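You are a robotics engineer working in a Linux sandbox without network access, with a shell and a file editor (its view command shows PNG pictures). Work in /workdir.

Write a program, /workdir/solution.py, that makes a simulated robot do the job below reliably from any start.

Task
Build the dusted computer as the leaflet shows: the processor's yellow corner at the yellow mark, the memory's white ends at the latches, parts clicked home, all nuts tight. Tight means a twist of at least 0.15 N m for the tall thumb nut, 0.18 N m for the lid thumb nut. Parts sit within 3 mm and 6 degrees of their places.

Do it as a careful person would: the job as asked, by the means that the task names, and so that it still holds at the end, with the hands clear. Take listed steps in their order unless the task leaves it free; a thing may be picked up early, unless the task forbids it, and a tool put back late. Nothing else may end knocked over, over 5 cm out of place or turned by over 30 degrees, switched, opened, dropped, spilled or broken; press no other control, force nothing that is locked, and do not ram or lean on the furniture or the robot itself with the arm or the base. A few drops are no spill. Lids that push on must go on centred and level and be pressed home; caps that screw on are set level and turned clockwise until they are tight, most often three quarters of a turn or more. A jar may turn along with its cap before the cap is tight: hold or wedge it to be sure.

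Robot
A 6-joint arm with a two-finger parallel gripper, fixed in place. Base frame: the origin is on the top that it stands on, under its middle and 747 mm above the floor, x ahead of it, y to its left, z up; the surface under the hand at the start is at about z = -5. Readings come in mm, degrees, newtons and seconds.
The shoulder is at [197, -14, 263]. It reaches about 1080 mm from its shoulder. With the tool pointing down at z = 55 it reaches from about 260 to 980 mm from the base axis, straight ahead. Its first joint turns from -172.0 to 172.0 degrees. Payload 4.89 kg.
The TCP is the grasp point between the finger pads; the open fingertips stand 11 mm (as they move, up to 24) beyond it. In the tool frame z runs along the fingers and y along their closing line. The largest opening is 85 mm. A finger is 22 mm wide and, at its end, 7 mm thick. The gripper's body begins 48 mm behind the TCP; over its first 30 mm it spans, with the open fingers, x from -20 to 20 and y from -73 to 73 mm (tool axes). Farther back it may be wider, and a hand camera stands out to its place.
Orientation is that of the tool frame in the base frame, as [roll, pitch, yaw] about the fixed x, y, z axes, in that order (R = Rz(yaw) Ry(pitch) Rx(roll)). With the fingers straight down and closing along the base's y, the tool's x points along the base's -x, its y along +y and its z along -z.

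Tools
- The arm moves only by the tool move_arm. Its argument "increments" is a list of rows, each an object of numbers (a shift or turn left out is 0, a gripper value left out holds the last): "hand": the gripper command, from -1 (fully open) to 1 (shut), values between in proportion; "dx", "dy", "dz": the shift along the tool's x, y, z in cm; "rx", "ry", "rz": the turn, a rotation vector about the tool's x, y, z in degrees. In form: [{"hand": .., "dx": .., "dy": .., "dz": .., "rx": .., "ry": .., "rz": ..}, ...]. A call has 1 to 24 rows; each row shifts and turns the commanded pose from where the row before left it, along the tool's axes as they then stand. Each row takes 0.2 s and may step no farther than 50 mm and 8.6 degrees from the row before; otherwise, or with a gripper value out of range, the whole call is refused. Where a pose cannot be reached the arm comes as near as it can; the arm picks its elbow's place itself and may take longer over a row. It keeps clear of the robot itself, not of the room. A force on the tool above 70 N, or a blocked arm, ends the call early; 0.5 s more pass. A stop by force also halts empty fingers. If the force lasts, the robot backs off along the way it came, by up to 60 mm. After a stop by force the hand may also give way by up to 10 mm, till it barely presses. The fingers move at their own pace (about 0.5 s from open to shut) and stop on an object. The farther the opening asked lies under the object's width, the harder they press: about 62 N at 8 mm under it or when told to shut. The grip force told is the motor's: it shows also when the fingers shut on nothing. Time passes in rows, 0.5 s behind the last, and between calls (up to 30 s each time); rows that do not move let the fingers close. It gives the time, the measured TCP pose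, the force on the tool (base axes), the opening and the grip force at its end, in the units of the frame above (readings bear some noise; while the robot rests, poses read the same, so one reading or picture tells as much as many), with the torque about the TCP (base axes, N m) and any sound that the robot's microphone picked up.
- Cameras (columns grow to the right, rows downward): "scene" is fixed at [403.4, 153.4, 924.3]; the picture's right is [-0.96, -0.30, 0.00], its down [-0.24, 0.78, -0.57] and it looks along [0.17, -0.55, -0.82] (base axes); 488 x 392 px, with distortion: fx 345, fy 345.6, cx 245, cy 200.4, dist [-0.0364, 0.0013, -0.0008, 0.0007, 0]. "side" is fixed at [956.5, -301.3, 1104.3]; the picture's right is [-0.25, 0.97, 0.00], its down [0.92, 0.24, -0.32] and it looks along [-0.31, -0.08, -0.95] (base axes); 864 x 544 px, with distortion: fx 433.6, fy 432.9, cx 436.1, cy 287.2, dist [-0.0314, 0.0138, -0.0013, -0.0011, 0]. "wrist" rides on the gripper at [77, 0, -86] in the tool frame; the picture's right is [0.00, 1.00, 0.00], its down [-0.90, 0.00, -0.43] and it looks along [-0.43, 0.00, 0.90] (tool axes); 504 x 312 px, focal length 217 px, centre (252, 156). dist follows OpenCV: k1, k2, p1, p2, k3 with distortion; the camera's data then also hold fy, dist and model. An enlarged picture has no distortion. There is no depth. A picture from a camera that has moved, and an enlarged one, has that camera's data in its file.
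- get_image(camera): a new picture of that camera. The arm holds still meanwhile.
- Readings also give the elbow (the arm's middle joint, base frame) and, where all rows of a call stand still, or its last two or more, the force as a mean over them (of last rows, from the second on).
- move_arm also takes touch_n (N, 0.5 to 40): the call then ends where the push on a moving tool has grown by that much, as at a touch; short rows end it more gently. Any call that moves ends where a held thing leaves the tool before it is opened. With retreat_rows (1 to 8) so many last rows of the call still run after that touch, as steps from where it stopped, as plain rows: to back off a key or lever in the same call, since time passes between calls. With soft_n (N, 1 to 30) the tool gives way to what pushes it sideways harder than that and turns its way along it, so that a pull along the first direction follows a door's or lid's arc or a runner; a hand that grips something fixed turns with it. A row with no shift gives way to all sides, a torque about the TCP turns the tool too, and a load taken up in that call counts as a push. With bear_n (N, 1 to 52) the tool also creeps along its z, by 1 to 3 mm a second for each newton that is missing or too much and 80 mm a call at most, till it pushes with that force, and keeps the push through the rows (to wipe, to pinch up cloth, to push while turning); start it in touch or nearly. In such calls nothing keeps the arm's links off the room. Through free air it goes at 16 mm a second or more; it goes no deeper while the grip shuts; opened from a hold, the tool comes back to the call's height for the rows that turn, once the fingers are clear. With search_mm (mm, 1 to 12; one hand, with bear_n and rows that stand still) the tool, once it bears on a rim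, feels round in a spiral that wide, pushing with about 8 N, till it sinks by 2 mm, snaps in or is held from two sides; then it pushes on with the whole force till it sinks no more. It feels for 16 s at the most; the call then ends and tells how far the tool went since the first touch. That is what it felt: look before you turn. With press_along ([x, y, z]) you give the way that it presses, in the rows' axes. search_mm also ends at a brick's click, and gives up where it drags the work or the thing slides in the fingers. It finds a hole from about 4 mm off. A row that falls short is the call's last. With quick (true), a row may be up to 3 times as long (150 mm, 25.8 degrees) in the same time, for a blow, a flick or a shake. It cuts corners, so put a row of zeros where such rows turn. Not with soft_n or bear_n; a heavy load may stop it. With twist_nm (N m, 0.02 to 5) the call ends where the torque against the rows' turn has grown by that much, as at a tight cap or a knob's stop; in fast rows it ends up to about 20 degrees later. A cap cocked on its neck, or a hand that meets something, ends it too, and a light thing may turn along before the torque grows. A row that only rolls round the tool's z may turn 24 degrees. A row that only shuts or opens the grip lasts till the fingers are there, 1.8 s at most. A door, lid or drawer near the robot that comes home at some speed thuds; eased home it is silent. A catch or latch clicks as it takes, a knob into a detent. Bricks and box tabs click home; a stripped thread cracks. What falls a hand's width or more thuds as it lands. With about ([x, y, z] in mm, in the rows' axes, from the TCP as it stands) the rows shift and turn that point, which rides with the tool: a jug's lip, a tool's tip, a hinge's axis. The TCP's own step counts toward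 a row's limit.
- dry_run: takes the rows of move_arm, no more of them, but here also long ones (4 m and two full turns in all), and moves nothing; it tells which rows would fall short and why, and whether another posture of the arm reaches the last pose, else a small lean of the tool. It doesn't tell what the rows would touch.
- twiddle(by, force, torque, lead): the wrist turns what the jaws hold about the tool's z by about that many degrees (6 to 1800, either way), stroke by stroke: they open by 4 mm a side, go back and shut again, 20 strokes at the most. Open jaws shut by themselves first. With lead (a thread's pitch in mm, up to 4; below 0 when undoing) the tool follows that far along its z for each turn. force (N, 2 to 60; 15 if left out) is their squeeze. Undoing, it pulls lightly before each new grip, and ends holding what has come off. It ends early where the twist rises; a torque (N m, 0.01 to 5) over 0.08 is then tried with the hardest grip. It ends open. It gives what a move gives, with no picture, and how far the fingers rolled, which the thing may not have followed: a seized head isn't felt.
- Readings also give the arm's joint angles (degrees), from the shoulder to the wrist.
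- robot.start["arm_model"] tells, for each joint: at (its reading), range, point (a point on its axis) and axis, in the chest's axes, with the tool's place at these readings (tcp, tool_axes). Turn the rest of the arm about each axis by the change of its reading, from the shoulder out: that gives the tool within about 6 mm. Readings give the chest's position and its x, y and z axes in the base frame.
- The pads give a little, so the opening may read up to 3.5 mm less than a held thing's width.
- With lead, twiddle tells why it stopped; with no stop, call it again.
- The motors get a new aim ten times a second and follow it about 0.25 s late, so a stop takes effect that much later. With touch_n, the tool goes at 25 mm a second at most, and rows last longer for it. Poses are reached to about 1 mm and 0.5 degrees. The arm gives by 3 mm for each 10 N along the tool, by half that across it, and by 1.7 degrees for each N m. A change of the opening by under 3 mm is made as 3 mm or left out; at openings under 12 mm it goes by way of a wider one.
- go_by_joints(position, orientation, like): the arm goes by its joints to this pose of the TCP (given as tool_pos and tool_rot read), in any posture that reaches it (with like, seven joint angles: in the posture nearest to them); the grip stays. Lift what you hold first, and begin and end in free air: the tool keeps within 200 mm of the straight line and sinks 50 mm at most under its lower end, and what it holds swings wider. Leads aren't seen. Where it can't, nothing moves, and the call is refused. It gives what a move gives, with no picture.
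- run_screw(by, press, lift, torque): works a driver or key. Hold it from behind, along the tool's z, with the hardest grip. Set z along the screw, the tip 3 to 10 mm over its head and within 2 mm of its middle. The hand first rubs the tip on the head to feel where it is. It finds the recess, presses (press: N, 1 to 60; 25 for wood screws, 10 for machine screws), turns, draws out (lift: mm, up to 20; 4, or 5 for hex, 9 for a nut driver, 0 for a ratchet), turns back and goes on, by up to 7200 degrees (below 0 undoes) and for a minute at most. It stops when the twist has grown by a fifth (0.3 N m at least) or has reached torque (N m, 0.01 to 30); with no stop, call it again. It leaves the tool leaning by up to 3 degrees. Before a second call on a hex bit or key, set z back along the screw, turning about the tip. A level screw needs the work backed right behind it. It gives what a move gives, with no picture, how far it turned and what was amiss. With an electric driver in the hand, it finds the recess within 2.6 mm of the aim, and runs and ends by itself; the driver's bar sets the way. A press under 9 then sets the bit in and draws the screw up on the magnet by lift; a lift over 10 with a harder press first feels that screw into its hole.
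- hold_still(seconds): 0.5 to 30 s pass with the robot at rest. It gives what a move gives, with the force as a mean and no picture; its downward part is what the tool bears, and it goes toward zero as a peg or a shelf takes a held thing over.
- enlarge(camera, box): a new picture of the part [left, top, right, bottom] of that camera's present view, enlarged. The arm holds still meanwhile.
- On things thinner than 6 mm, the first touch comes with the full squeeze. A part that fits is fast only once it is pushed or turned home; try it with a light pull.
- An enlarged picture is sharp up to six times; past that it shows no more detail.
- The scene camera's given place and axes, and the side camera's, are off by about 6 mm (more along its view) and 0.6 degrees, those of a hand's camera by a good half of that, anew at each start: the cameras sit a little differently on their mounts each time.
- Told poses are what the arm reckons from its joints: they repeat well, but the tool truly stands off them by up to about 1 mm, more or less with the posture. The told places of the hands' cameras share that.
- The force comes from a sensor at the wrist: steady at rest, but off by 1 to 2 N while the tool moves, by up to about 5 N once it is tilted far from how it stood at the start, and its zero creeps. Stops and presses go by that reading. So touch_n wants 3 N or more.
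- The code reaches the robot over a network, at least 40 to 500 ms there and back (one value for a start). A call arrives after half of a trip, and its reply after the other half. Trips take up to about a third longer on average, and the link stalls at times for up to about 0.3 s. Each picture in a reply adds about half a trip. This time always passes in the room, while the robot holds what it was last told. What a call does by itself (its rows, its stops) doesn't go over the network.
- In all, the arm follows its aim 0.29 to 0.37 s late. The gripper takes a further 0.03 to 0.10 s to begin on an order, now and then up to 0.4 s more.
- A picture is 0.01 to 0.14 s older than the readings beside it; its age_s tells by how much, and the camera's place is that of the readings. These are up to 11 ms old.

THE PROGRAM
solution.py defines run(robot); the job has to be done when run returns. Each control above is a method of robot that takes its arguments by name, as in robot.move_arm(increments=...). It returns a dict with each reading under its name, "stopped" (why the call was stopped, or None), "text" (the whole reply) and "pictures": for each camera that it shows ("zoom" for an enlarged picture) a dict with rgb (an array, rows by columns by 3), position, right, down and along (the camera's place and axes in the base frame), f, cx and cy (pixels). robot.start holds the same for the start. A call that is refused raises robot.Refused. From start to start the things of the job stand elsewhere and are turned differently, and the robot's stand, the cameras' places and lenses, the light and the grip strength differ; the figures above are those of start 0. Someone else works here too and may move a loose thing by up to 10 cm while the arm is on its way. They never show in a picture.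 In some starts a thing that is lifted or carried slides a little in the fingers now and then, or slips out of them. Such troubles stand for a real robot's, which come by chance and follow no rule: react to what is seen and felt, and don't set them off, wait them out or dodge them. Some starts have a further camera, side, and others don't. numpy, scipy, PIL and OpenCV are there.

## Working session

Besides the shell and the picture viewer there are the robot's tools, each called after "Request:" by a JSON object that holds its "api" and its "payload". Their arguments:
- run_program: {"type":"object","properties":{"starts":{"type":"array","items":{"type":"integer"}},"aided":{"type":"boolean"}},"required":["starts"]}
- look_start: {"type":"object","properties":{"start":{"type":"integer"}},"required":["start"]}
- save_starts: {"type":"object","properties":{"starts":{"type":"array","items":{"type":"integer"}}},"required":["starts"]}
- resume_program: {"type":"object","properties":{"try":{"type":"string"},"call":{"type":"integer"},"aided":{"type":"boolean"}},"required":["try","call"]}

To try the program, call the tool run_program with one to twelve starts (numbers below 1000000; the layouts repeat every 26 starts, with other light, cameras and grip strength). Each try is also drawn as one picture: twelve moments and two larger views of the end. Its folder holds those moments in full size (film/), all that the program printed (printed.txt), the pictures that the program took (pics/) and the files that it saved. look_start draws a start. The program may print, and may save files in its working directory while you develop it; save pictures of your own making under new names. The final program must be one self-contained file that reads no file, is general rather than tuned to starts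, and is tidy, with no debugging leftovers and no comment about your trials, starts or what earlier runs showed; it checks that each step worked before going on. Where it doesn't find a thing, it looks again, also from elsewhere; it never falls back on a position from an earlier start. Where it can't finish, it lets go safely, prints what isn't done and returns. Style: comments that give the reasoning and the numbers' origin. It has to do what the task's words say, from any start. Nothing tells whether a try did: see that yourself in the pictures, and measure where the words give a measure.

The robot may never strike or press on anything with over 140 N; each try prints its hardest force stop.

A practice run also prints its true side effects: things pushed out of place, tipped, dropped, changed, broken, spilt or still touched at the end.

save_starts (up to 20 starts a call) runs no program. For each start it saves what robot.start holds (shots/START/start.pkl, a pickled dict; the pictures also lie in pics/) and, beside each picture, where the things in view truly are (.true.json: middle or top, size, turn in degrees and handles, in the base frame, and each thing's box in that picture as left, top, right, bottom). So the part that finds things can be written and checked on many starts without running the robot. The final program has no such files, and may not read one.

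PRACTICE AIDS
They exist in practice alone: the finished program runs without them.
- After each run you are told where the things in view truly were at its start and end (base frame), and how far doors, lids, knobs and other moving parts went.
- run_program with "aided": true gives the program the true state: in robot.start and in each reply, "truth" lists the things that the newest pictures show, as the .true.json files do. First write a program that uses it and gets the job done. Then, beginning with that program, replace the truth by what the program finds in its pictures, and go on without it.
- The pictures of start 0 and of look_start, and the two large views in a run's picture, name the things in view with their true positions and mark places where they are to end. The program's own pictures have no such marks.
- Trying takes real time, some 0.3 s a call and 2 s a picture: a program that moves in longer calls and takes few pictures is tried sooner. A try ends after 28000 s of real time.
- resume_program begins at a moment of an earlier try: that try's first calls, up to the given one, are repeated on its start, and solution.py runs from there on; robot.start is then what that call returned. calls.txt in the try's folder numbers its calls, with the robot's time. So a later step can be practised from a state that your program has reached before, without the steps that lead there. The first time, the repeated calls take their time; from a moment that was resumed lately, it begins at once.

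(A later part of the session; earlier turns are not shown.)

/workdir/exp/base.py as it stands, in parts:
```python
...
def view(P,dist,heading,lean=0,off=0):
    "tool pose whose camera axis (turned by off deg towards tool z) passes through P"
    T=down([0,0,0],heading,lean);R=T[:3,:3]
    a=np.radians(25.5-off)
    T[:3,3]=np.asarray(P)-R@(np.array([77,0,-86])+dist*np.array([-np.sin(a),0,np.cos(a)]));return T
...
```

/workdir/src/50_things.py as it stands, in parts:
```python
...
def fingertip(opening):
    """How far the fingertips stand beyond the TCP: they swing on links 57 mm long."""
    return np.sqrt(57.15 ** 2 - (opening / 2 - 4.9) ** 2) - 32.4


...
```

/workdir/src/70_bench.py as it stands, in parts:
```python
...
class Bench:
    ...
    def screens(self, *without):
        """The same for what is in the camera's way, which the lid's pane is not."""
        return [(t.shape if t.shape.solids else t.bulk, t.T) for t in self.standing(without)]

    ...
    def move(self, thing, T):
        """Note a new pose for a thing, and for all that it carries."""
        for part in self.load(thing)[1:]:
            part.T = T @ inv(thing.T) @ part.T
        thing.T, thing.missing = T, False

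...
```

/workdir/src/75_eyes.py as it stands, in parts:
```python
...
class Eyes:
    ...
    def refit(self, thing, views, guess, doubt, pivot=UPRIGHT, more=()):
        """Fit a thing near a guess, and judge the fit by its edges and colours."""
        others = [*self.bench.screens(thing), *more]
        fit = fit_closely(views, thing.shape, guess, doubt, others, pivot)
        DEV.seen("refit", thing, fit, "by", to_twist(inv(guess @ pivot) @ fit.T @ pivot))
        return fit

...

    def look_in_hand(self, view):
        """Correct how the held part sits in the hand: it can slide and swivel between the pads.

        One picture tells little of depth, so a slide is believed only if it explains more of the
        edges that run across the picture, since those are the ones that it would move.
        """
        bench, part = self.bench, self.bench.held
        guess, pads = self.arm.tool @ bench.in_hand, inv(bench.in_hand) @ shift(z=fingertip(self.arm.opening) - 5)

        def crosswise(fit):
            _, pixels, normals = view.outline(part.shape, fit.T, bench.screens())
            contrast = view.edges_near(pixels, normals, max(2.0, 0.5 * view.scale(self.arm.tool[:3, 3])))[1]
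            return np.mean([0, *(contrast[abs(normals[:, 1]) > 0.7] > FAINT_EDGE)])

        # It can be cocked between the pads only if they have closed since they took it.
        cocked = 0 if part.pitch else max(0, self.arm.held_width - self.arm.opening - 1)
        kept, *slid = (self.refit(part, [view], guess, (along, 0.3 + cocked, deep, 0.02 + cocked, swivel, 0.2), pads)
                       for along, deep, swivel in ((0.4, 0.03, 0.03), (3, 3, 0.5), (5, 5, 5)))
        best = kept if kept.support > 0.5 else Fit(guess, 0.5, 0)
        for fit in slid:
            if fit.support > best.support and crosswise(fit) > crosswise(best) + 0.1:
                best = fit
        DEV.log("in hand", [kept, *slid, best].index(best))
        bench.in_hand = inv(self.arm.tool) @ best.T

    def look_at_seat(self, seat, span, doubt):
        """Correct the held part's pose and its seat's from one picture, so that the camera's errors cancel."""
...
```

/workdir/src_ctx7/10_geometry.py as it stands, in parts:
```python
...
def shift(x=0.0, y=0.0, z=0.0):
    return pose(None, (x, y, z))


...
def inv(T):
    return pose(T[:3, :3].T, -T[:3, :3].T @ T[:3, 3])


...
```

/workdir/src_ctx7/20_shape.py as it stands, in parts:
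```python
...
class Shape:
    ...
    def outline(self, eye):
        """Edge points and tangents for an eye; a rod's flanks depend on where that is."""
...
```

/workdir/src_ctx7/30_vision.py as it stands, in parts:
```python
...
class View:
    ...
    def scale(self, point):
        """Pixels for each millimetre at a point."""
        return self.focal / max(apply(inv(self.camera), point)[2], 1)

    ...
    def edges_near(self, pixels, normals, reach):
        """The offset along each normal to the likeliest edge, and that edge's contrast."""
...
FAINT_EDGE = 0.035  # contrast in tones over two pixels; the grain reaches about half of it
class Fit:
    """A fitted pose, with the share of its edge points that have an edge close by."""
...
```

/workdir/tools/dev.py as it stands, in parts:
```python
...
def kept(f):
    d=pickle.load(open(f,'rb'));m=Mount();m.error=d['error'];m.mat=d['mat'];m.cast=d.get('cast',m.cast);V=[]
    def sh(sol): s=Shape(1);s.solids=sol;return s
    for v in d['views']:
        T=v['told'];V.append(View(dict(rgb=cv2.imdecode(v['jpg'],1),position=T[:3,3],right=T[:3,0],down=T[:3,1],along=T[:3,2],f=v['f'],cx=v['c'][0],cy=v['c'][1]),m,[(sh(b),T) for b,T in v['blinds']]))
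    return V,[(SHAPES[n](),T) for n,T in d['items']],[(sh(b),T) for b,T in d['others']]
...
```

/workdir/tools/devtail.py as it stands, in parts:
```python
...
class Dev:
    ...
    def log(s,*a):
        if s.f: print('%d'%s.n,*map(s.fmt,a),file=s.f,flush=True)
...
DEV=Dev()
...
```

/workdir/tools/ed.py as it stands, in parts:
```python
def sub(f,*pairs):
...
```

View /workdir/out/m.png

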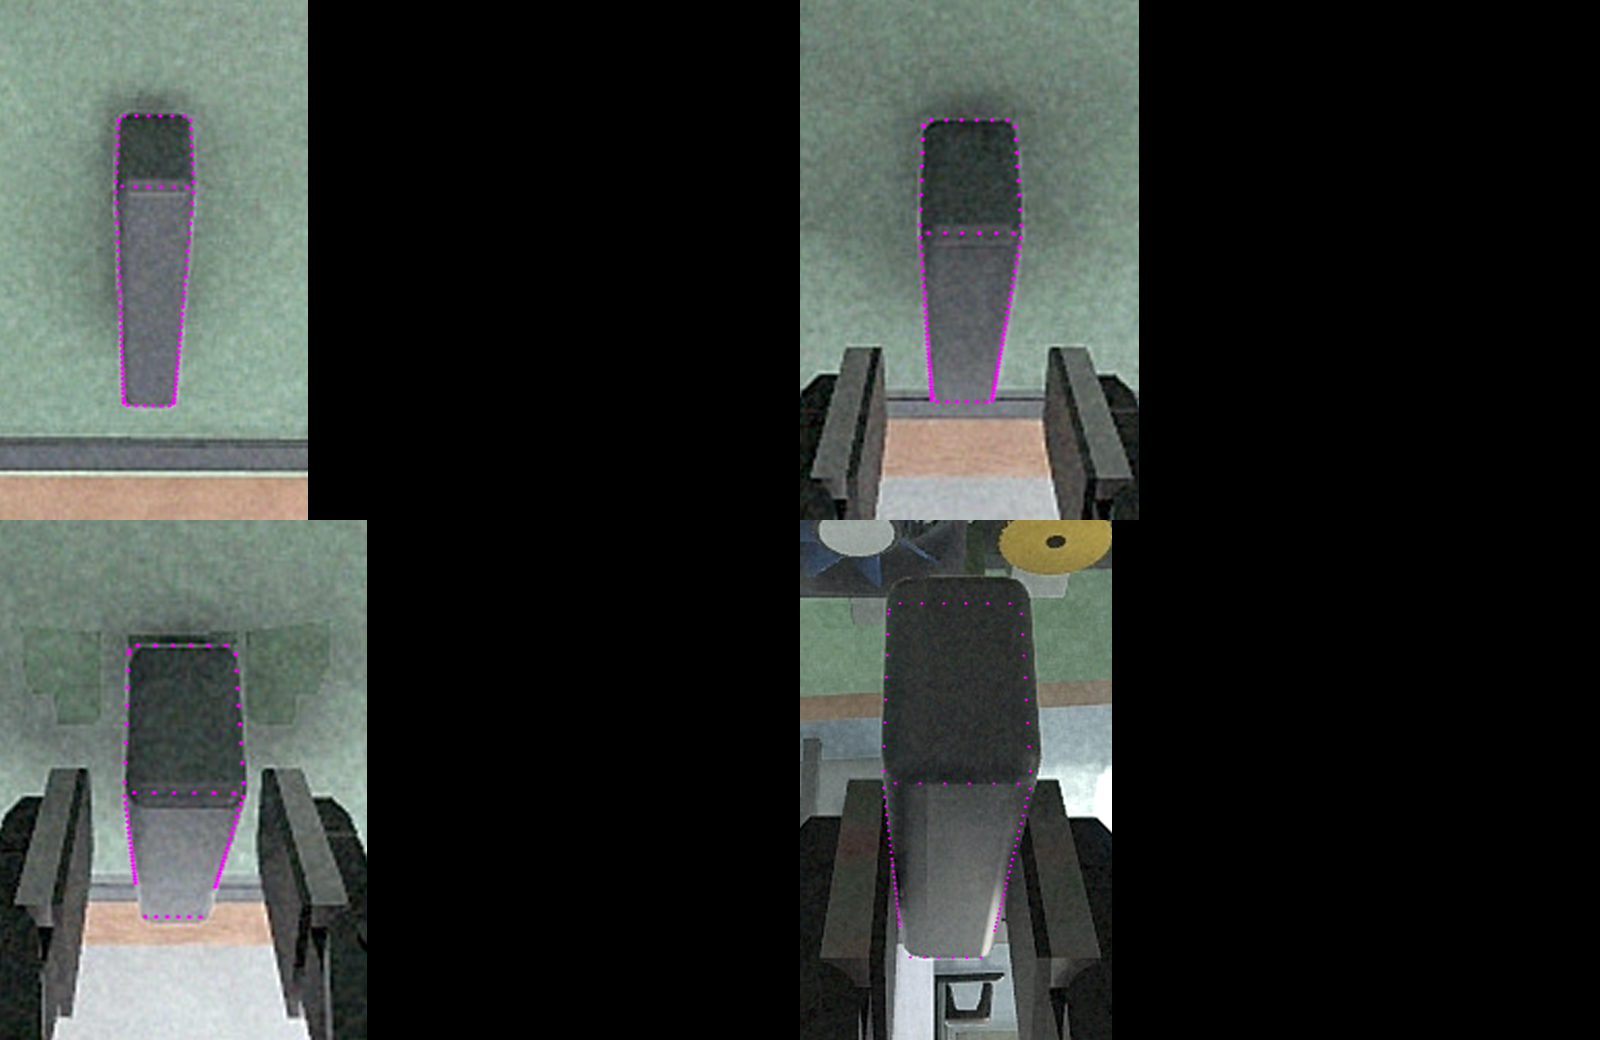

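```bash
cd /workdir && sed -n 715,830p runs/036_start114/log.txt | cut -c1-190 | grep -v "^$" | head -120
```

```text
840 in hand 0
840 refit frame <771.5 -91.6 -0.8|0.1 -0.1 -96.4> sup 0.75 476 merit 0.37 err [1.45 -0.55 0.21] by [-0.04 0.08 0.18 0.00 -0.00 0.00]
841   . move_ 3 t1016 <0.1 0.0 107.5|-0.0 0.0 -179.9> F [-1.40 1.30 -3.00] w 16.10 56.50
842   . move_ 22 touch_n=3.50 t1018 <-0.0 -0.2 103.6|-0.0 0.0 -179.9> F [-1.50 0.90 -1.20] w 16.10 56.50 stopped in row 5: the force on the tool changed by as much as was asked; the commande
842 height 1 13.63
843   . move_ 2 touch_n=8 t1019 <-0.2 0.2 109.3|-0.0 0.0 -179.9> F [-2.00 0.50 -3.60] w 16.10 56.80
848 refit lid <772.1 -91.7 108.5|-0.1 0.2 83.7> sup 0.84 381 merit 0.34 err [2.10 5.32 0.49] by [-0.01 0.00 -0.00 0.00 0.00 -0.00]
848 refit lid <772.1 -92.4 108.5|-0.1 0.2 83.7> sup 0.85 378 merit 0.34 err [2.05 4.67 0.50] by [0.52 -0.02 -0.38 -0.00 -0.00 0.01]
848 refit lid <771.5 -96.4 108.5|-0.2 0.1 83.8> sup 0.89 385 merit 0.36 err [1.50 0.61 0.46] by [3.93 0.08 -2.67 0.00 -0.05 -0.11]
848 in hand 0
848 refit frame <771.9 -91.7 -0.7|0.1 -0.1 -96.4> sup 0.72 484 merit 0.32 err [1.78 -0.62 0.26] by [0.03 0.33 0.04 0.00 -0.00 -0.03]
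849   . move_ 3 t1023 <-0.6 -0.1 107.3|-0.0 0.0 -179.9> F [-1.40 1.10 -3.30] w 16.10 56.50
850   . move_ 22 touch_n=3.50 t1024 <-0.7 0.1 103.7|-0.0 0.0 -179.9> F [-1.70 0.50 -1.30] w 16.10 56.10 stopped in row 5: the force on the tool changed by as much as was asked; the commanded
850 height 2 13.69
851   . move_ 2 touch_n=8 t1026 <0.4 0.4 109.0|0.0 0.0 179.6> F [-1.80 0.70 -2.50] w 16.10 56.20
856 refit lid <772.1 -92.3 108.2|-0.1 0.2 83.3> sup 0.84 381 merit 0.23 err [1.11 4.78 0.23] by [-0.00 0.04 -0.00 -0.00 -0.00 -0.01]
856 refit lid <771.7 -96.1 108.2|-0.1 0.2 83.3> sup 0.89 381 merit 0.29 err [0.63 0.99 0.21] by [3.16 0.07 -2.15 -0.01 -0.04 -0.06]
856 refit lid <771.7 -96.0 108.2|-0.1 0.2 83.3> sup 0.88 382 merit 0.29 err [0.65 1.02 0.24] by [3.12 0.06 -2.16 -0.00 -0.03 -0.03]
856 in hand 0
856 refit frame <771.5 -91.6 -0.8|0.1 -0.1 -96.4> sup 0.77 488 merit 0.25 err [1.44 -0.54 0.16] by [-0.04 -0.35 -0.09 0.00 -0.00 0.01]
857   . move_ 3 t1029 <0.5 0.1 107.3|0.2 0.0 180.0> F [-1.90 0.70 -2.60] w 16.10 56.80
858   . move_ 3 t1031 <1.1 0.2 106.5|0.4 0.0 179.8> F [-1.90 1.10 -2.90] w 16.10 56.60
859   . move_ 3 t1032 <0.4 0.4 107.1|-0.3 0.0 179.8> F [-1.80 1.20 -2.90] w 16.10 56.90
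860   . move_ 3 t1033 <1.2 -0.4 107.7|0.1 -0.1 -179.9> F [-1.80 1.40 -3.00] w 16.10 56.80
861   . move_ 3 t1035 <0.8 -0.2 106.8|0.0 0.1 -179.8> F [-1.70 1.00 -2.80] w 16.10 56.80
862   . move_ 3 t1036 <0.4 0.6 107.4|-0.1 -0.3 180.0> F [-2.20 0.60 -3.30] w 16.10 56.40
863   . move_ 3 t1037 <0.7 -0.4 107.5|0.2 -0.2 180.0> F [-1.90 1.00 -2.80] w 16.10 57.00
864   . move_ 3 t1038 <0.7 0.4 106.5|-0.2 0.2 -180.0> F [-1.60 0.80 -2.60] w 16.10 56.80
865   . move_ 21 touch_n=3.50 t1040 <1.3 0.1 104.0|-0.0 0.1 -180.0> F [-1.50 1.00 -2.00] w 16.10 56.70 stopped in row 6: the force on the tool changed by as much as was asked; the commanded 
865 height 3 13.96
866   . move_ 2 touch_n=8 t1041 <0.1 0.7 108.5|-0.2 0.2 -180.0> F [-1.80 0.50 -3.70] w 16.10 56.90
871 refit lid <772.0 -92.1 107.7|-0.3 0.4 83.6> sup 0.81 381 merit 0.31 err [0.92 5.02 0.71] by [0.02 -0.03 -0.00 -0.00 0.01 0.02]
871 refit lid <771.3 -96.8 107.7|-0.3 0.4 83.7> sup 0.89 385 merit 0.35 err [0.28 0.30 0.73] by [3.96 0.07 -2.70 -0.00 -0.06 -0.08]
871 refit lid <771.3 -96.8 107.7|-0.3 0.4 83.7> sup 0.89 385 merit 0.36 err [0.28 0.25 0.73] by [3.99 0.07 -2.73 -0.00 -0.06 -0.08]
871 in hand 0
871 refit frame <771.5 -91.6 -0.8|0.1 -0.1 -96.4> sup 0.78 483 merit 0.36 err [1.42 -0.52 0.18] by [-0.02 -0.03 0.02 0.00 -0.00 -0.01]
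872   . move_ 3 t1045 <-0.3 -1.1 106.8|0.1 -0.4 179.9> F [-1.80 0.80 -2.80] w 16.10 56.40
873   . move_ 3 t1047 <-0.3 -1.0 107.2|-0.3 0.0 180.0> F [-1.80 1.10 -2.60] w 16.10 56.30
874   . move_ 3 t1048 <-0.2 -0.0 106.5|0.1 -0.2 -179.9> F [-1.20 1.50 -2.50] w 16.10 56.70
875   . move_ 3 t1049 <-0.3 -1.0 107.0|-0.1 -0.1 -179.8> F [-2.40 1.30 -2.90] w 16.10 56.80
876   . move_ 3 t1050 <-0.2 -0.4 107.4|-0.0 0.0 179.6> F [-2.40 0.60 -2.80] w 16.10 56.90
877   . move_ 3 t1052 <0.2 -1.0 106.8|0.2 0.1 180.0> F [-2.30 1.00 -2.70] w 16.10 56.80
878   . move_ 3 t1053 <-0.4 -0.7 107.3|-0.1 -0.1 180.0> F [-1.80 0.50 -2.80] w 16.10 56.80
879   . move_ 3 t1054 <0.1 0.0 107.6|-0.1 -0.1 180.0> F [-1.90 0.90 -2.50] w 16.10 57.00
880   . move_ 22 touch_n=3.50 t1056 <-0.6 0.1 103.8|-0.1 -0.1 180.0> F [-1.80 0.90 -2.30] w 16.10 56.30 stopped in row 7: the force on the tool changed by as much as was asked; the commanded
880 height 4 13.78
881   . move_ 2 touch_n=8 t1057 <0.4 0.4 109.5|-0.2 -0.1 180.0> F [-1.70 1.10 -3.50] w 16.10 56.70
886 refit lid <771.4 -92.3 108.1|-0.2 0.1 83.6> sup 0.83 381 merit 0.37 err [1.40 4.72 0.10] by [-0.02 -0.02 -0.00 -0.01 -0.00 0.00]
886 refit lid <770.9 -97.0 108.1|-0.3 0.1 83.7> sup 0.90 383 merit 0.44 err [0.79 0.00 0.10] by [3.91 0.06 -2.70 -0.01 -0.06 -0.08]
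886 refit lid <770.8 -97.0 108.1|-0.3 0.1 83.7> sup 0.89 384 merit 0.44 err [0.79 -0.00 0.10] by [3.91 0.06 -2.70 -0.01 -0.06 -0.08]
886 in hand 0
886 refit frame <771.4 -91.6 -1.1|0.1 -0.1 -96.4> sup 0.80 483 merit 0.18 err [1.36 -0.49 -0.12] by [-0.03 -0.07 -0.30 0.00 -0.00 -0.02]
887   . move_ 3 t1061 <0.3 0.1 106.9|0.2 0.3 -180.0> F [-1.60 0.80 -2.60] w 16.10 56.80
888   . move_ 3 t1063 <-0.2 0.2 107.4|-0.0 -0.1 179.8> F [-2.10 0.50 -2.90] w 16.10 56.90
889   . move_ 3 t1064 <0.4 -0.2 106.9|-0.0 0.0 -179.7> F [-2.00 0.70 -2.90] w 16.10 56.70
890   . move_ 3 t1065 <0.4 0.4 107.0|-0.1 0.0 179.9> F [-2.00 1.10 -3.00] w 16.10 56.30
891   . move_ 3 t1067 <-0.0 0.3 107.4|-0.1 0.0 179.9> F [-1.70 0.50 -2.80] w 16.10 56.70
892   . move_ 3 t1068 <0.2 1.1 106.8|-0.1 0.0 179.9> F [-2.20 0.40 -2.60] w 16.10 57.10
893   . move_ 3 t1069 <-0.2 1.0 107.3|0.3 -0.2 -179.5> F [-1.80 1.30 -2.70] w 16.10 56.50
894   . move_ 3 t1071 <0.1 0.5 106.8|0.4 0.0 179.8> F [-2.20 0.50 -2.20] w 16.10 56.80
895   . move_ 21 touch_n=3.50 t1072 <-0.2 0.6 104.2|0.3 0.1 179.8> F [-1.90 0.70 -1.90] w 16.10 56.80 stopped in row 6: the force on the tool changed by as much as was asked; the commanded p
895 height 5 14.24
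896   . move_ 1 touch_n=8 t1073 <0.4 -0.2 108.9|-0.0 -0.2 -179.8> F [-2.20 1.10 -3.10] w 16.10 56.40
901 refit lid <771.2 -92.0 107.5|-0.1 -0.0 83.9> sup 0.82 381 merit 0.30 err [1.21 4.94 0.55] by [-0.01 -0.01 0.00 -0.01 -0.00 0.01]
901 refit lid <771.2 -92.0 107.6|-0.1 -0.1 83.9> sup 0.85 381 merit 0.31 err [1.19 4.95 0.56] by [-0.01 0.02 -0.01 -0.01 -0.02 -0.01]
901 refit lid <770.7 -96.7 107.6|-0.1 -0.1 83.9> sup 0.89 382 merit 0.33 err [0.64 0.32 0.57] by [3.82 0.07 -2.67 -0.01 -0.04 -0.04]
901 in hand 0
901 refit frame <771.6 -91.5 -0.9|0.1 -0.1 -96.4> sup 0.78 471 merit 0.35 err [1.49 -0.41 0.14] by [-0.09 0.12 0.26 0.00 -0.00 -0.00]
902   . move_ 3 t1077 <-1.1 0.1 106.4|-0.2 0.2 -179.8> F [-2.10 1.10 -2.50] w 16.10 56.60
903   . move_ 3 t1079 <-1.8 -0.1 106.8|-0.1 -0.4 -179.8> F [-1.70 1.30 -2.80] w 16.10 57.30
904   . move_ 3 t1080 <-1.1 -0.9 107.4|-0.1 0.3 180.0> F [-2.00 0.40 -3.20] w 16.10 56.60
905   . move_ 3 t1081 <-1.1 0.2 107.5|0.0 -0.3 179.9> F [-1.60 0.80 -3.00] w 16.10 56.70
906   . move_ 3 t1082 <-1.8 -0.2 107.0|0.0 -0.3 -180.0> F [-1.90 1.20 -2.80] w 16.10 56.70
907   . move_ 3 t1084 <-1.9 -0.3 107.2|0.3 0.2 -179.9> F [-2.10 1.00 -2.70] w 16.10 56.90
908   . move_ 3 t1085 <-1.7 -0.6 107.5|-0.2 -0.2 -180.0> F [-2.00 1.00 -2.30] w 16.10 56.70
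909   . move_ 3 t1086 <-1.2 0.4 106.6|-0.2 -0.1 -179.8> F [-1.60 0.60 -2.30] w 16.10 56.80
910   . move_ 21 touch_n=3.50 t1088 <-1.5 0.5 103.8|-0.2 -0.1 -179.9> F [-1.80 0.60 -3.10] w 16.10 56.80 stopped in row 7: the force on the tool changed by as much as was asked; the commande
910 height 6 13.84
911   . move_ 2 touch_n=8 t1089 <0.2 -0.0 108.4|0.1 0.3 -179.8> F [-2.20 -0.10 -3.60] w 16.10 56.90
916 refit lid <771.4 -92.3 107.6|0.0 0.6 83.8> sup 0.81 380 merit 0.24 err [1.47 4.84 0.59] by [0.04 0.00 -0.00 -0.01 -0.01 0.02]
916 refit lid <771.0 -96.4 107.6|-0.0 0.5 83.8> sup 0.87 382 merit 0.28 err [0.97 0.74 0.65] by [3.43 0.05 -2.37 -0.01 -0.03 -0.02]
916 refit lid <770.8 -97.0 107.6|-0.0 0.5 83.8> sup 0.89 384 merit 0.27 err [0.83 0.11 0.64] by [3.96 0.11 -2.72 -0.01 -0.06 -0.07]
916 in hand 0
916 refit frame <771.6 -91.7 -0.8|0.1 -0.1 -96.4> sup 0.78 487 merit 0.37 err [1.47 -0.64 0.24] by [0.23 0.00 0.10 0.00 -0.00 0.01]
917   . move_ 3 t1093 <2.0 -0.5 107.6|0.2 -0.2 -180.0> F [-2.10 1.00 -3.10] w 16.10 56.50
918   . move_ 3 t1095 <1.4 -0.0 107.0|-0.2 0.1 179.8> F [-1.70 1.10 -2.40] w 16.10 57.00
919   . move_ 3 t1096 <1.5 0.5 107.5|0.1 -0.1 179.8> F [-1.70 0.30 -2.70] w 16.10 56.60
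920   . move_ 3 t1097 <1.8 0.1 106.9|-0.1 0.0 180.0> F [-2.30 0.70 -2.60] w 16.10 56.30
921   . move_ 21 touch_n=3.50 t1099 <1.5 -0.3 103.6|-0.1 0.0 -179.9> F [-2.00 1.20 -2.50] w 16.10 56.20 stopped in row 6: the force on the tool changed by as much as was asked; the commanded
921 height 7 13.59
922   . move_ 2 touch_n=8 t1100 <0.6 0.3 109.6|-0.1 0.0 180.0> F [-2.00 0.60 -3.00] w 16.10 56.40
927 refit lid <771.9 -92.6 108.4|-0.1 0.2 83.6> sup 0.79 381 merit 0.27 err [1.87 4.46 0.44] by [-0.02 0.01 -0.00 -0.01 -0.01 0.00]
927 refit lid <771.5 -95.6 108.5|-0.1 0.1 83.7> sup 0.86 378 merit 0.35 err [1.51 1.48 0.46] by [2.44 0.04 -1.72 -0.01 -0.02 -0.01]
927 refit lid <771.3 -97.3 108.5|-0.1 0.1 83.7> sup 0.88 383 merit 0.34 err [1.27 -0.28 0.48] by [3.90 0.08 -2.74 -0.01 -0.04 -0.04]
927 in hand 0
927 refit frame <771.7 -91.7 -0.9|0.1 -0.1 -96.4> sup 0.78 486 merit 0.29 err [1.63 -0.59 0.12] by [-0.07 0.15 -0.12 0.00 -0.00 -0.00]
928   . move_ 3 t1104 <-2.2 0.3 107.4|-0.0 0.0 180.0> F [-1.60 0.50 -2.40] w 16.10 57.10
929   . move_ 22 touch_n=3.50 t1106 <-2.4 0.7 103.9|-0.0 0.0 180.0> F [-1.50 1.00 -2.90] w 16.10 57.00 stopped in row 6: the force on the tool changed by as much as was asked; the commanded 
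929 height 8 13.92
930   . move_ 2 touch_n=8 t1107 <0.5 -0.3 108.3|-0.0 0.0 180.0> F [-2.30 0.90 -3.40] w 16.10 56.70
935 refit lid <771.5 -91.9 107.5|-0.1 0.2 83.7> sup 0.80 381 merit 0.38 err [1.44 5.16 0.53] by [0.00 -0.01 -0.00 -0.01 0.00 -0.00]
935 refit lid <770.9 -96.6 107.5|-0.2 0.1 83.7> sup 0.89 384 merit 0.40 err [0.82 0.42 0.54] by [3.95 0.09 -2.72 -0.01 -0.06 -0.09]
935 refit lid <770.9 -96.6 107.5|-0.2 0.1 83.7> sup 0.88 384 merit 0.40 err [0.82 0.39 0.54] by [3.97 0.08 -2.73 -0.01 -0.05 -0.09]
935 in hand 0
935 refit frame <771.8 -91.6 -0.9|0.1 -0.1 -96.4> sup 0.78 478 merit 0.25 err [1.66 -0.46 0.11] by [-0.14 0.01 -0.00 0.00 -0.00 0.03]
936   . move_ 3 t1111 <2.1 -0.7 106.6|-0.0 0.0 179.9> F [-2.00 1.00 -3.20] w 16.10 57.10
937   . move_ 3 t1112 <2.5 0.1 107.1|-0.0 0.0 179.9> F [-2.20 0.80 -2.90] w 16.10 56.20
938   . move_ 22 touch_n=3.50 t1114 <1.9 0.2 103.7|-0.0 0.0 179.9> F [-2.50 0.60 -2.40] w 16.10 56.80 stopped in row 6: the force on the tool changed by as much as was asked; the commanded p
938 height 9 13.73
938 TROUBLE lid it does not go into its place
938 ===== lid real 1034
939   . move_ 4 touch_n=12 t1116 <1.8 0.1 134.2|0.0 0.0 -180.0> F [-2.60 1.30 -3.20] w 16.10 56.60
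940   . move_ 12 t1119 <8.6 -16.1 210.9|0.4 49.5 -131.7> F [0.40 0.40 -2.90] w 16.10 56.80
944   . move_ 6 t1122 <68.1 2.7 204.1|0.4 29.7 -171.7> F [-1.30 0.20 -2.60] w 16.10 56.90
950   . move_ 10 t1125 <2.4 10.6 210.4|0.3 49.9 128.4> F [-0.10 -0.00 -2.80] w 16.10 57.00
954   . move_ 6 t1128 <9.7 -54.3 275.4|0.4 35.2 88.0> F [-0.70 0.90 -3.10] w 16.10 57.20
```

```bash
cd /workdir && sed -n '/^def match_edges/,/^def sightings/p' src/30_vision.py | head -120
```

```text
def match_edges(views, shape, T, reach_mm, others):
    matches = []
    for view in views:
        points, pixels, normals = view.outline(shape, T, others)
        if len(points):
            scale = view.scale(apply(T, points.mean(0)))
            reach = max(2.0, reach_mm * scale)
            offset, contrast = view.edges_near(pixels, normals, reach)
            weight = np.clip(contrast / FAINT_EDGE - 0.7, 0, 2) / 2
            matches.append((view, points, normals, pixels + offset[:, None] * normals, weight, reach, scale))
    return matches


def fit_edges(views, shape, guess, doubt, reach_mm, others=(), pivot=np.eye(4), mount=None, start=np.zeros(6)):
    """Move a shape from a guessed pose till its edges lie on those in the pictures.

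    doubt gives how far the guess may be off (three shifts, three turns) in the
    frame pivot, which is fixed to the shape; it holds what a picture cannot
    tell. With mount, the camera's mounting error is fitted along with it.
    """
    doubt = np.r_[doubt, MOUNT_DOUBT] if mount else np.asarray(doubt, float)
    x = np.r_[start, to_twist(mount.error)] if mount else start

    def placed(x):
        return guess @ pivot @ from_twist(x[:6]) @ inv(pivot)

    def misses(x):
        T = placed(x)
        return np.concatenate([
            ((view.project(points, T, view.told @ from_twist(x[6:]) if mount else None) - found) * normals).sum(1)
            for view, points, normals, found, *_ in matches])

    reaches = [reach_mm]
    while reaches[-1] > 0.4:
        reaches.append(0.7 * reaches[-1])
    for reach in reaches + reaches[-1:]:
        matches = match_edges(views, shape, placed(x), reach, others)
        if sum(len(match[1]) for match in matches) < 12:
            return Fit(guess, 0.0, 0)
        weight, width, scale = (np.concatenate([np.broadcast_to(m[k], len(m[1])) for m in matches]) for k in (4, 5, 6))
        miss = misses(x)
        slopes = np.array([(misses(x + step) - miss) / 0.01 for step in 0.01 * np.eye(len(x))]).T
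        for _ in range(4):
            # Neighbouring points share their errors, so each counts as a third of the window.
            trust = weight / (1 + (miss / (0.35 * width)) ** 2) ** 2 / (0.35 * width) ** 2
            step = -np.linalg.solve(slopes.T @ (trust[:, None] * slopes) + np.diag(doubt ** -2.0),
                                    slopes.T @ (trust * miss) + x / doubt ** 2)
            x, miss = x + step, miss + slopes @ step
        if mount:
            mount.error = from_twist(x[6:])
    close = (abs(miss) < np.maximum(1.0, 0.3 * scale)) & (weight > 0.15)
    return Fit(placed(x), close.mean(), len(close))


def fit_closely(views, shape, guess, doubt, others, pivot):
    """A fit that is begun from several sides, since a single one can be caught by a neighbouring edge."""
    def offset(fit):
        return to_twist(inv(guess @ pivot) @ fit.T @ pivot)

    def best(starts, reach):
        fits = [fit_edges(views, shape, guess, doubt, reach, others, pivot, start=start) for start in starts]
        for fit in fits:
            fit.merit = fit.support * colour_score(views, shape, fit.T, others)
        return max(fits, key=lambda fit: fit.support + fit.merit / 4 - 0.02 * norm(offset(fit) / doubt) ** 2)

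    # The shifts and turns that move the farthest edges by a millimetre.
    sizes = np.repeat([1, np.degrees(1 / norm(apply(inv(pivot), shape.points)).max())], 3)
    fit = Fit(guess, 0.0, 0)
    for nudge, reach in ((3.5, 2), (2, 1.3), (3.5, 2), (1, 0.8)):
        if nudge == 1 or fit.support < 0.75:
            steps = nudge * np.diag(sizes)[2 * np.array(doubt) > nudge * sizes]
            fit = best(offset(fit) + np.vstack([np.zeros(6), steps, -steps]), reach)
    return fit


MOUNT_DOUBT = (4, 4, 5, 0.4, 0.4, 0.4)  # a hand camera is off by a good 3 mm and 0.3 degrees


# The ranges of View.hues that each colour covers under changing light.
COLOURS = {
    "blue": ((-1.6, -0.22), (0.38, 1.2), (-1.4, 0.3)),
    "dark": ((-0.18, 0.04), (-0.02, 0.2), (-3.0, -0.5)),
    "gold": ((-0.02, 0.28), (-2.5, -0.6), (-1.0, 0.8)),
    "green": ((-1.3, -0.42), (-0.4, 0.0), (-1.3, 0.0)),
    "grey": ((-0.14, 0.04), (-0.02, 0.16), (-0.9, 1.5)),
    "ink": ((-0.7, 0.4), (-0.4, 0.5), (-3.0, -0.55)),
    "orange": ((0.25, 0.8), (-1.8, -0.33), (-0.7, 0.5)),
    "pale": ((-0.14, 0.04), (-0.05, 0.13), (0.05, 2.0)),
    "paper": ((-0.14, 0.06), (-0.14, 0.14), (-0.3, 2.0)),
    "red": ((0.45, 1.8), (-0.6, 0.3), (-1.3, 0.2)),
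}
HUE_BLUR = np.float32([0.1, 0.13, 0.25])
SHADE = np.float32([0, 0, 0.8])  # how much darker a face may be if it does not look up
MAT_RANGE = np.float32([0.09, 0.09, 0.55])


def colour_score(views, shape, T, others=(), surround=()):
    """How well a shape's visible spots have their colours: the geometric mean over its colours."""
    scores = []
    for colour, points in dict(surround, **shape.spots).items():
        shaded = shape.distance(points + 3 * T[2, :3]) < 2
        seen = np.concatenate([view.likeness(colour, apply(T, points), shaded)[view.faces(points, shape, T, others)]
                               for view in views])
        if len(seen):
            scores.append(seen.mean())
    return np.prod(scores) ** (1 / len(scores)) if scores else 0.0


def colour_search(view, shape, rest, period, middle, radius, most):
    """The poses on a level plane, within a radius of a middle, where the spots match best.

    rest is how the thing lies on the plane, and period the turn after which it looks the same.
    """
    spots = {colour: apply(rest, points) for colour, points in (shape.spots | shape.surround).items()}
    extent = max(norm(points[:, :2]).max() for points in spots.values())
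    step = np.clip(extent / 20, 1.5, 4)
    inner, rim = int(radius / step) + 1, int(extent / step) + 2
    corner, side = middle[:2] - (inner + rim) * step, 2 * inner + 1
    lens = np.array([[view.focal, 0, view.centre[0] - 0.5], [0, view.focal, view.centre[1] - 0.5], [0, 0, 1]])
    picture = lru_cache(maxsize=None)(view.likeness)
```

```bash
cd /workdir && cat tools/slides2.py; python3 tools/slides2.py 036 | cut -c1-200 | head -70; cat tools/build.py | head -60
```

```text
import re,glob,sys,numpy as np
np.set_printoptions(precision=1,suppress=True)
def triples(pats):
  for f in sorted(sum((glob.glob(f'/workdir/runs/{p}*/log.txt') for p in pats),[])):
    L=open(f).read().split('\n');k=0
    for i,l in enumerate(L):
        if ' way ' in l: k=0
        m=re.match(r'(\d+) in hand (\d)',l)
        if m:
            R=[re.match(r'(\d+) refit (.*?) <.*sup ([\d.]+) (\d+) merit (\S+) err \[(.*?)\] by \[(.*)\]',x) for x in L[i-3:i]]
            fr=re.search(r'err \[(.*?)\]',L[i+1]) if L[i+1].startswith(m[1]+' ') else None
            if all(R): yield f,int(m[1]),R[0][2],k,int(m[2]),[float(r[3]) for r in R],[np.array(r[6].split(),float)-(np.array(fr[1].split(),float) if fr else 0) for r in R],[np.array(r[7].split(),float) for r in R],bool(fr)
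            k+=1
if __name__=='__main__':
  n=0
  for f,c,name,k,ch,sup,err,by,fr in triples(sys.argv[1:]):
    e=[np.linalg.norm(x*(1,1,.5)) for x in err];n+=1
    if k<2 and max(e)<30 and (ch or e[0]>min(e)+.7): print(f[14:-8].replace('start',''),c,name[:8],k,'ch',ch,*sup,err[0],'->',err[1],err[2],by[2][[0,2,4]])
  print(n)
036_114 578 memory s 0 ch 1 0.9 0.92 0.92 [-0.   0.1  1.1] -> [0.2 0.1 0. ] [0.2 0.1 0.1] [-0.5  1.1  0.1]
036_114 824 lid 0 ch 1 0.14 0.82 0.84 [-1.5  1.   5.5] -> [-0.5  5.5  0.3] [-0.5  5.5  0.3] [-1.5  6.8 -0.4]
036_114 830 lid 1 ch 0 0.83 0.87 0.89 [0.3 5.2 0.2] -> [-0.1  2.4  0.2] [-0.4  0.6  0.2] [ 3.8 -2.7 -0.1]
036_117 711 memory s 1 ch 1 0.84 0.91 0.89 [-0.2 -1.3 -0.4] -> [-0.2  0.1  0.2] [-0.3  0.8  0.4] [ 0.8 -2.   0.2]
036_117 1352 power mo 0 ch 3 0.48 0.62 0.72 [-0.  -0.3 -0. ] -> [ 0.4  0.4 -0.8] [ 1.1  1.5 -2.2] [-1.8  1.9 -2.2]
036_117 1537 power mo 0 ch 1 0.11 0.84 0.81 [-0.8  0.2  3.8] -> [-0.3  0.5 -0.2] [-1.2 -0.   1.1] [ 1.1  2.7 -1.2]
036_117 1673 lid 1 ch 0 0.63 0.72 0.71 [ 0.9 -3.5 -0.2] -> [ 0.8 -2.7 -0.1] [ 0.8 -2.6 -0.1] [ 0.2 -0.5  0.5]
036_120 796 memory s 0 ch 1 0.73 0.91 0.93 [ 0.7 -0.3  2.6] -> [ 0.8 -0.5 -0.5] [ 0.8 -0.5 -0.5] [-0.3  3.1 -0.1]
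036_120 847 network  1 ch 1 0.97 1.0 1.0 [-0.9  0.9 -0.3] -> [-1.5  1.   1. ] [-1.1  0.9  0.6] [ 0.5 -0.9 -0.3]
036_120 914 power mo 0 ch 0 0.75 0.93 0.93 [-0.5 -1.2 -1.6] -> [-0.4 -0.7 -1. ] [-0.4 -0.5 -0.9] [ 0.2 -0.8  0.1]
036_123 658 memory s 0 ch 1 0.82 0.91 0.91 [-0.2 -0.5  1.1] -> [ 0.  -0.5 -0. ] [ 0.  -0.5 -0. ] [0.1 1.1 0.1]
036_123 916 drive 0 ch 1 0.68 0.83 0.83 [-1.3  0.3  4.4] -> [-0.6  0.1  0.2] [-0.7  0.1  0.2] [ 0.1  4.2 -0. ]
036_125 687 network  0 ch 1 0.97 0.98 1.0 [-0.7 -1.2 -0.3] -> [-0.8 -1.5  0.7] [-0.8 -1.5  0.7] [ 0.  -1.  -0.1]
036_129 625 fan 0 ch 3 0.3 0.34 0.43 [ 1.5 -2.   0.4] -> [ 0.9 -2.1 -2.5] [ 1.1 -0.5 -4.1] [-1.9  4.4  0.9]
036_129 744 memory s 0 ch 1 0.67 0.78 0.78 [ 0.  -0.2  0.3] -> [ 0.1 -0.2 -0.3] [ 0.1 -0.2 -0.3] [-0.2  0.6  0.1]
036_129 784 memory s 0 ch 1 0.76 0.89 0.89 [-0.6  0.2  0.7] -> [-0.5  0.2 -0. ] [-0.5  0.2 -0. ] [0.1 0.8 0.1]
240
"build.py [final] [state.pkl] [extra.py]"
import sys,glob,re,base64,zlib
s='\n\n\n'.join(open(f).read().strip('\n') for f in sorted(glob.glob('/workdir/src/*.py')))+'\n'
if 'final' in sys.argv:
    s=s.replace('DEV.restore(self) or ','')
    s=''.join(l for l in s.splitlines(True) if not l.lstrip().startswith('DEV.'))
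    assert 'DEV' not in s
else:
    st=[a for a in sys.argv if a.endswith('.pkl')]
    for a in sys.argv[1:]:
        if a.endswith('.py'): s+='\n'+open(a).read()
    s+='\nSTATE=%r\n'%(base64.b64encode(zlib.compress(open(st[0],'rb').read())) if st else None)+open('/workdir/tools/devtail.py').read()
compile(s,'solution.py','exec');open('/workdir/solution.py','w').write(s);print(len(s.splitlines()),'lines')
```

```bash
cd /workdir && cp -r src src_ctx8 && cat > /tmp/e1.py <<'E'
exec(open('/workdir/tools/ed.py').read())
sub('75',('    def look_in_hand(self, view):','        DEV.log("in hand"'),'''    def look_in_hand(self, view):
        """Correct how the held part sits in the hand: it can sink by its weight, slide and swivel between the pads.

        One picture tells little of a small part's depth, so a slide is believed only if it explains more
        of the edges that run across the picture, since those are the ones that it would move.
        """
        bench, part = self.bench, self.bench.held
        guess, pads = self.arm.tool @ bench.in_hand, inv(bench.in_hand) @ shift(z=fingertip(self.arm.opening) - 5)
        plumb = inv(guess) @ shift(*(guess @ pads)[:3, 3])

        def crosswise(fit):
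            _, pixels, normals = view.outline(part.shape, fit.T, bench.screens())
            contrast = view.edges_near(pixels, normals, max(2.0, 0.5 * view.scale(self.arm.tool[:3, 3])))[1]
            return np.mean([0, *(contrast[abs(normals[:, 1]) > 0.7] > FAINT_EDGE)])

        # It can be cocked between the pads only if they have closed since they took it.
        cocked = 0 if part.pitch else max(0, self.arm.held_width - self.arm.opening - 1)
        kept, *slid = (self.refit(part, [view], guess, (along, 0.3 + cocked, deep, 0.02 + cocked, swivel, 0.2), pivot)
                       for along, deep, swivel, pivot in ((0.4, 0.03, 0.03, pads), (0.3, 5, 0.03, plumb),
                                                          (3, 3, 0.5, pads), (5, 5, 5, pads)))
        best = kept if kept.support > 0.5 else Fit(guess, 0.5, 0)
        for fit in slid:
            gain = fit.support - best.support
            if gain > 0.04 and part is bench.lid or gain > 0 and crosswise(fit) > crosswise(best) + 0.1:
                best = fit
''')
E
python3 /tmp/e1.py; sed -n '/def look_in_hand/,/def look_at_seat/p' src/75_eyes.py | tail -12; cat tools/ed.py
```

```text
        kept, *slid = (self.refit(part, [view], guess, (along, 0.3 + cocked, deep, 0.02 + cocked, swivel, 0.2), pivot)
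                       for along, deep, swivel, pivot in ((0.4, 0.03, 0.03, pads), (0.3, 5, 0.03, plumb),
                                                          (3, 3, 0.5, pads), (5, 5, 5, pads)))
        best = kept if kept.support > 0.5 else Fit(guess, 0.5, 0)
        for fit in slid:
            gain = fit.support - best.support
            if gain > 0.04 and part is bench.lid or gain > 0 and crosswise(fit) > crosswise(best) + 0.1:
                best = fit
        DEV.log("in hand", [kept, *slid, best].index(best))
        bench.in_hand = inv(self.arm.tool) @ best.T

    def look_at_seat(self, seat, span, doubt):
def sub(f,*pairs):
    import glob
    p=glob.glob(f'/workdir/src/{f}*')[0] if f[0].isdigit() else f;s=open(p).read()
    for a,b in zip(pairs[::2],pairs[1::2]):
        if isinstance(a,tuple):
            i=s.index(a[0]);j=s.index(a[1],i+1) if a[1] else len(s);s=s[:i]+b+s[j:]
        else:
            assert a in s,a
            s=s.replace(a,b,1)
    open(p,'w').write(s)
```

```bash
cd /workdir && sed -n 862,885p runs/036_start114/log.txt | cut -c1-170; python3 tools/tl.py 036_start117; python3 tools/tl.py 036_start129
```

```text
998   . move_ 1 t1175 <9.6 -0.2 132.8|179.8 34.4 -0.2> F [-1.40 0.30 0.30] w 32.30 0.00
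999   . move_ 7 touch_n=5 t1177 <9.8 0.3 182.7|179.8 34.4 -0.2> F [-2.00 0.50 -0.80] w 32.30 0.10
1000   . move_ 1 t1179 <9.9 0.2 182.8|179.8 34.4 -0.2> F [-1.90 0.60 -0.40] w 85.10 0.00
1005 refit lid <771.4 -92.0 88.8|-0.3 0.2 83.7> sup 0.92 536 merit 0.59 err [0.33 0.10 -0.16] by [-0.37 -0.10 -0.21 -0.17 0.06 0.07]
1005 refit lid <771.4 -92.0 88.8|-0.3 0.2 83.7> sup 0.92 536 merit 0.59 err [0.32 0.05 -0.17] by [-0.42 -0.10 -0.22 -0.18 0.05 0.07]
1005 ===== lid nut real 1105
1005 way 3.58 <0.0 0.0 28.5|180.0 0.0 -40.0> <120.0 90.0 94.0|0.0 0.0 30.0>
1006   . move_ 9 t1184 <-186.2 -285.9 99.2|179.9 -0.2 56.3> F [-0.30 0.80 -0.30] w 85.10 0.00
1009 refit lid nut <508.2 124.7 -0.5|0.0 0.0 0.0> sup 0.06 169 merit 0.00 err [81.24 26.69 1.01] by [-0.13 -1.60 0.23 0.00 0.00 -0.00]
1009 TROUBLE lid nut the lid nut was not where it should be
1009 ===== lid nut real 1109
1010   . move_ 4 t1188 <-203.8 -352.0 177.8|-179.8 -24.8 71.9> F [0.90 1.40 -0.30] w 85.10 0.10
1016   . move_ 7 t1191 <-166.1 -277.0 190.6|179.8 5.0 32.1> F [-0.90 0.60 -0.10] w 85.10 0.10
1022   . move_ 12 t1195 <-295.7 -233.6 144.2|180.0 -45.1 -27.6> F [0.20 1.40 1.90] w 85.10 0.10
1028   . move_ 8 t1198 <-188.8 -292.4 191.7|179.6 0.1 -67.9> F [-0.80 0.40 0.00] w 85.10 0.10
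1034   . move_ 12 t1202 <-97.5 -224.4 153.6|-179.5 -40.3 -148.2> F [-3.40 0.90 0.70] w 85.10 0.00
1040   . move_ 7 t1205 <-194.1 -283.1 191.4|-179.9 -0.0 -168.0> F [-0.90 0.80 0.10] w 85.10 0.00
1046   . move_ 7 t1208 <-176.9 -287.4 191.4|-179.8 -5.1 142.1> F [-1.10 0.80 -0.50] w 85.10 0.10
1051 ===== stock real 1127
1051 check frame <771.8 -90.0 0.5|0.1 -0.2 -96.4> sup 0.68 1654 merit 0.00 err [1.69 1.17 1.48]
1051 check holder <471.8 -69.2 -0.7|0.2 0.1 -177.5> sup 0.92 2033 merit 0.00 err [1.79 -0.14 0.75]
1051 locate lid nut <427.7 97.3 -1.5|0.3 0.4 0.0> sup 0.93 1114 merit 0.93 err [0.76 -0.71 0.01]
1051 check lid nut <319.2 73.5 -1.9|0.1 0.1 0.1> sup 0.93 879 merit 0.00 err [0.19 -1.51 -0.36]
1051 way 4.27 <-0.0 -0.0 28.5|180.0 0.0 100.0> <120.0 90.0 94.0|0.0 0.0 150.0>
036_start117 
processor@102: w
heat sink@151: w w
tall nut@217: w w w slip#250 L(frame .61 e3) L(.87 e1) L(drive .38 e218) w w
fan@548: w
memory stick@591: w w lessroom#546 w nogo#712+ astray#1009 L(.72 e1) L(networ .62 e1) w
network card@1279: w
power module@1328: w w astray#1157 L(.86 e0) w the fingers met something beside it#1182 w w w
drive@1558: w
lid@1651: w
lid nut@1712: w w 1855 end real 2132.49
036_start129 
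processor@235: w
heat sink@301: w
tall nut@345: w w w w
fan@600: w w
memory stick@671: w astray#474 L(.66 e2) w w
network card@806: w
power module@852: w w
drive@930: w
lid@975: w
lid nut@1012: w w w 1182 end real 1355.86
```

```bash
cd /workdir && sed -n 540,640p runs/036_start117/log.txt | grep -v "move_ [0-9]* t" | cut -c1-175 | awk '!/refit memory/ || (++n%3==1) || NR<22' | head -70; sed -n 995,1015p runs/036_start117/log.txt | grep -v "move_ [0-9]* t"| cut -c1-175
```

```text
636 ===== memory stick real 863
636 way 139.40 <-0.0 0.0 44.7|180.0 0.0 90.0> <44.0 12.0 18.0|0.0 0.0 0.0>
638 refit holder <458.1 -195.1 -8.4|-0.0 0.0 -177.3> sup 1.00 352 merit 0.64 err [0.07 -1.10 0.07] by [0.25 -0.23 -0.11 -0.01 0.00 0.11]
641 refit memory stick <523.3 -194.4 -7.1|-0.7 3.8 -177.3> sup 0.84 94 merit 0.83 err [0.21 -2.62 -2.11] by [3.57 1.01 -0.01 -0.07 0.16 -0.09]
641 TROUBLE memory stick there is less room beside it than there seemed to be
641 ===== memory stick real 867
679 ===== stock real 883
679 check frame <698.6 -130.1 -9.0|0.1 0.0 93.1> sup 0.76 5106 merit 0.00 err [-1.28 2.87 -1.01]
679 check holder <457.9 -194.7 -8.1|-0.0 -0.0 -177.3> sup 0.95 2027 merit 0.00 err [-0.06 -0.74 0.39]
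679 check processor <684.2 -172.9 12.4|0.0 -0.0 93.3> sup 0.00 0 merit 0.00 err [0.23 1.11 -0.10]
679 check heat sink <682.2 -172.2 19.7|1.6 1.3 -87.9> sup 0.64 1298 merit 0.00 err [-1.16 1.50 2.69]
679 check memory stick <522.6 -191.4 -5.9|-0.7 2.8 -177.3> sup 0.92 674 merit 0.00 err [-0.19 0.38 -0.94]
679 check network card <421.8 -196.6 -4.4|9.9 -0.2 92.8> sup 0.48 857 merit 0.00 err [-0.87 -0.44 0.27]
679 check power module <432.1 -341.1 -3.9|89.5 -0.4 107.1> sup 0.86 2109 merit 0.00 err [1.26 -0.84 -0.72]
679 check drive <478.1 -193.8 -5.1|-0.2 -0.0 -177.3> sup 0.82 1245 merit 0.00 err [0.09 0.10 -0.06]
679 check lid nut <469.0 -2.3 -7.8|-0.5 -0.1 0.1> sup 0.85 719 merit 0.00 err [-3.03 -1.28 0.72]
679 check lid nut <473.9 -77.7 -8.0|-0.1 -0.3 0.1> sup 0.90 1195 merit 0.00 err [-2.17 -0.73 0.52]
679 way 52.40 <0.0 -58.5 41.4|180.0 35.0 -90.0> <-64.0 0.0 3.0|0.0 0.0 0.0>
681 refit holder <457.4 -194.1 -8.3|-0.0 -0.0 -177.0> sup 0.85 348 merit 0.34 err [-0.60 -0.10 0.23] by [0.62 -1.03 0.16 0.00 -0.01 0.29]
684 refit memory stick <523.6 -192.7 -6.8|-0.2 3.7 -177.6> sup 0.92 96 merit 0.78 err [0.54 -0.82 -1.87] by [-1.02 -0.36 0.03 0.52 -0.07 -0.56]
689 refit memory stick <524.1 -192.5 -6.8|-0.1 3.7 -177.8> sup 0.64 177 merit 0.38 err [0.99 -0.63 -1.81] by [-0.45 -0.16 0.03 0.08 -0.04 -0.18]
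703 refit memory stick <521.4 -191.6 58.5|0.2 -0.1 -177.2> sup 0.60 45 merit 0.00 err [-0.59 -1.54 -0.54] by [-0.82 0.27 -0.00 0.00 0.00 0.10]
703 in hand 0
703 refit holder <457.8 -194.4 -8.4|-0.0 -0.0 -177.1> sup 0.74 219 merit 0.15 err [-0.18 -0.45 0.12] by [-0.40 0.50 -0.11 -0.00 -0.00 -0.12]
711 refit memory stick <521.5 -192.1 13.6|0.2 -0.0 -177.3> sup 0.84 43 merit 0.00 err [-0.47 -1.08 -0.40] by [-0.31 -0.02 -0.00 0.00 -0.00 0.05]
711 in hand 1
711 refit holder <457.7 -193.8 -8.6|-0.0 -0.0 -177.2> sup 0.82 72 merit 0.18 err [-0.27 0.19 -0.05] by [0.06 -0.53 -0.18 -0.00 -0.00 -0.10]
718 height 0 5.32
726 refit memory stick <521.1 -191.0 12.9|-0.0 -0.1 -177.2> sup 0.91 43 merit 0.00 err [0.17 -0.00 -0.15] by [0.33 -0.01 0.00 0.00 -0.01 0.06]
726 in hand 0
726 refit holder <457.8 -194.0 -8.5|-0.0 -0.0 -177.2> sup 0.92 66 merit 0.42 err [-0.24 -0.02 0.04] by [0.05 -0.38 -0.08 -0.00 -0.00 -0.04]
731 height 1 5.34
739 refit memory stick <521.7 -191.1 12.7|-0.0 -0.1 -177.2> sup 0.95 43 merit 0.00 err [-0.29 -0.14 -0.25] by [-0.07 -0.01 0.00 0.00 -0.01 0.03]
739 in hand 0
739 refit holder <457.5 -194.7 -8.3|-0.0 -0.0 -177.2> sup 0.95 65 merit 0.28 err [-0.45 -0.68 0.16] by [0.28 0.33 0.03 -0.00 -0.00 -0.10]
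748 height 2 5.58
756 refit memory stick <521.3 -191.5 12.4|-0.2 -0.4 -177.1> sup 0.84 44 merit 0.00 err [-0.57 0.47 -0.59] by [0.08 0.00 0.00 0.00 -0.01 0.06]
756 in hand 0
756 refit holder <457.4 -194.7 -8.4|-0.0 -0.0 -177.2> sup 0.97 63 merit 0.23 err [-0.64 -0.67 0.11] by [0.48 0.25 -0.02 -0.00 -0.00 -0.05]
1183 height 8 7.83
1191 refit memory stick <521.3 -191.4 7.2|-0.3 -0.3 -176.5> sup 0.34 35 merit 0.01 err [0.97 -19.59 -4.89] by [-0.26 1.11 -0.04 -0.00 0.00 -0.01]
1191 refit memory stick <520.7 -192.4 10.1|-0.3 -0.2 -176.6> sup 0.25 36 merit 0.00 err [0.40 -20.57 -1.98] by [-3.24 0.23 -2.44 -0.00 -0.04 0.01]
1191 refit memory stick <521.3 -199.7 23.0|4.1 -0.2 -176.6> sup 0.48 27 merit 0.00 err [0.88 -26.26 10.86] by [-11.64 0.27 -6.20 -0.01 -4.35 0.03]
1191 in hand 3
1191 refit holder <456.7 -192.3 -8.9|-0.0 -0.0 -176.6> sup 0.76 86 merit 0.38 err [-0.29 0.73 -0.36] by [0.53 -0.45 -0.28 -0.00 -0.00 -0.19]
1194 height 9 8.23
1196 TROUBLE memory stick the memory stick was not where it should be
1196 ===== memory stick real 1323
```

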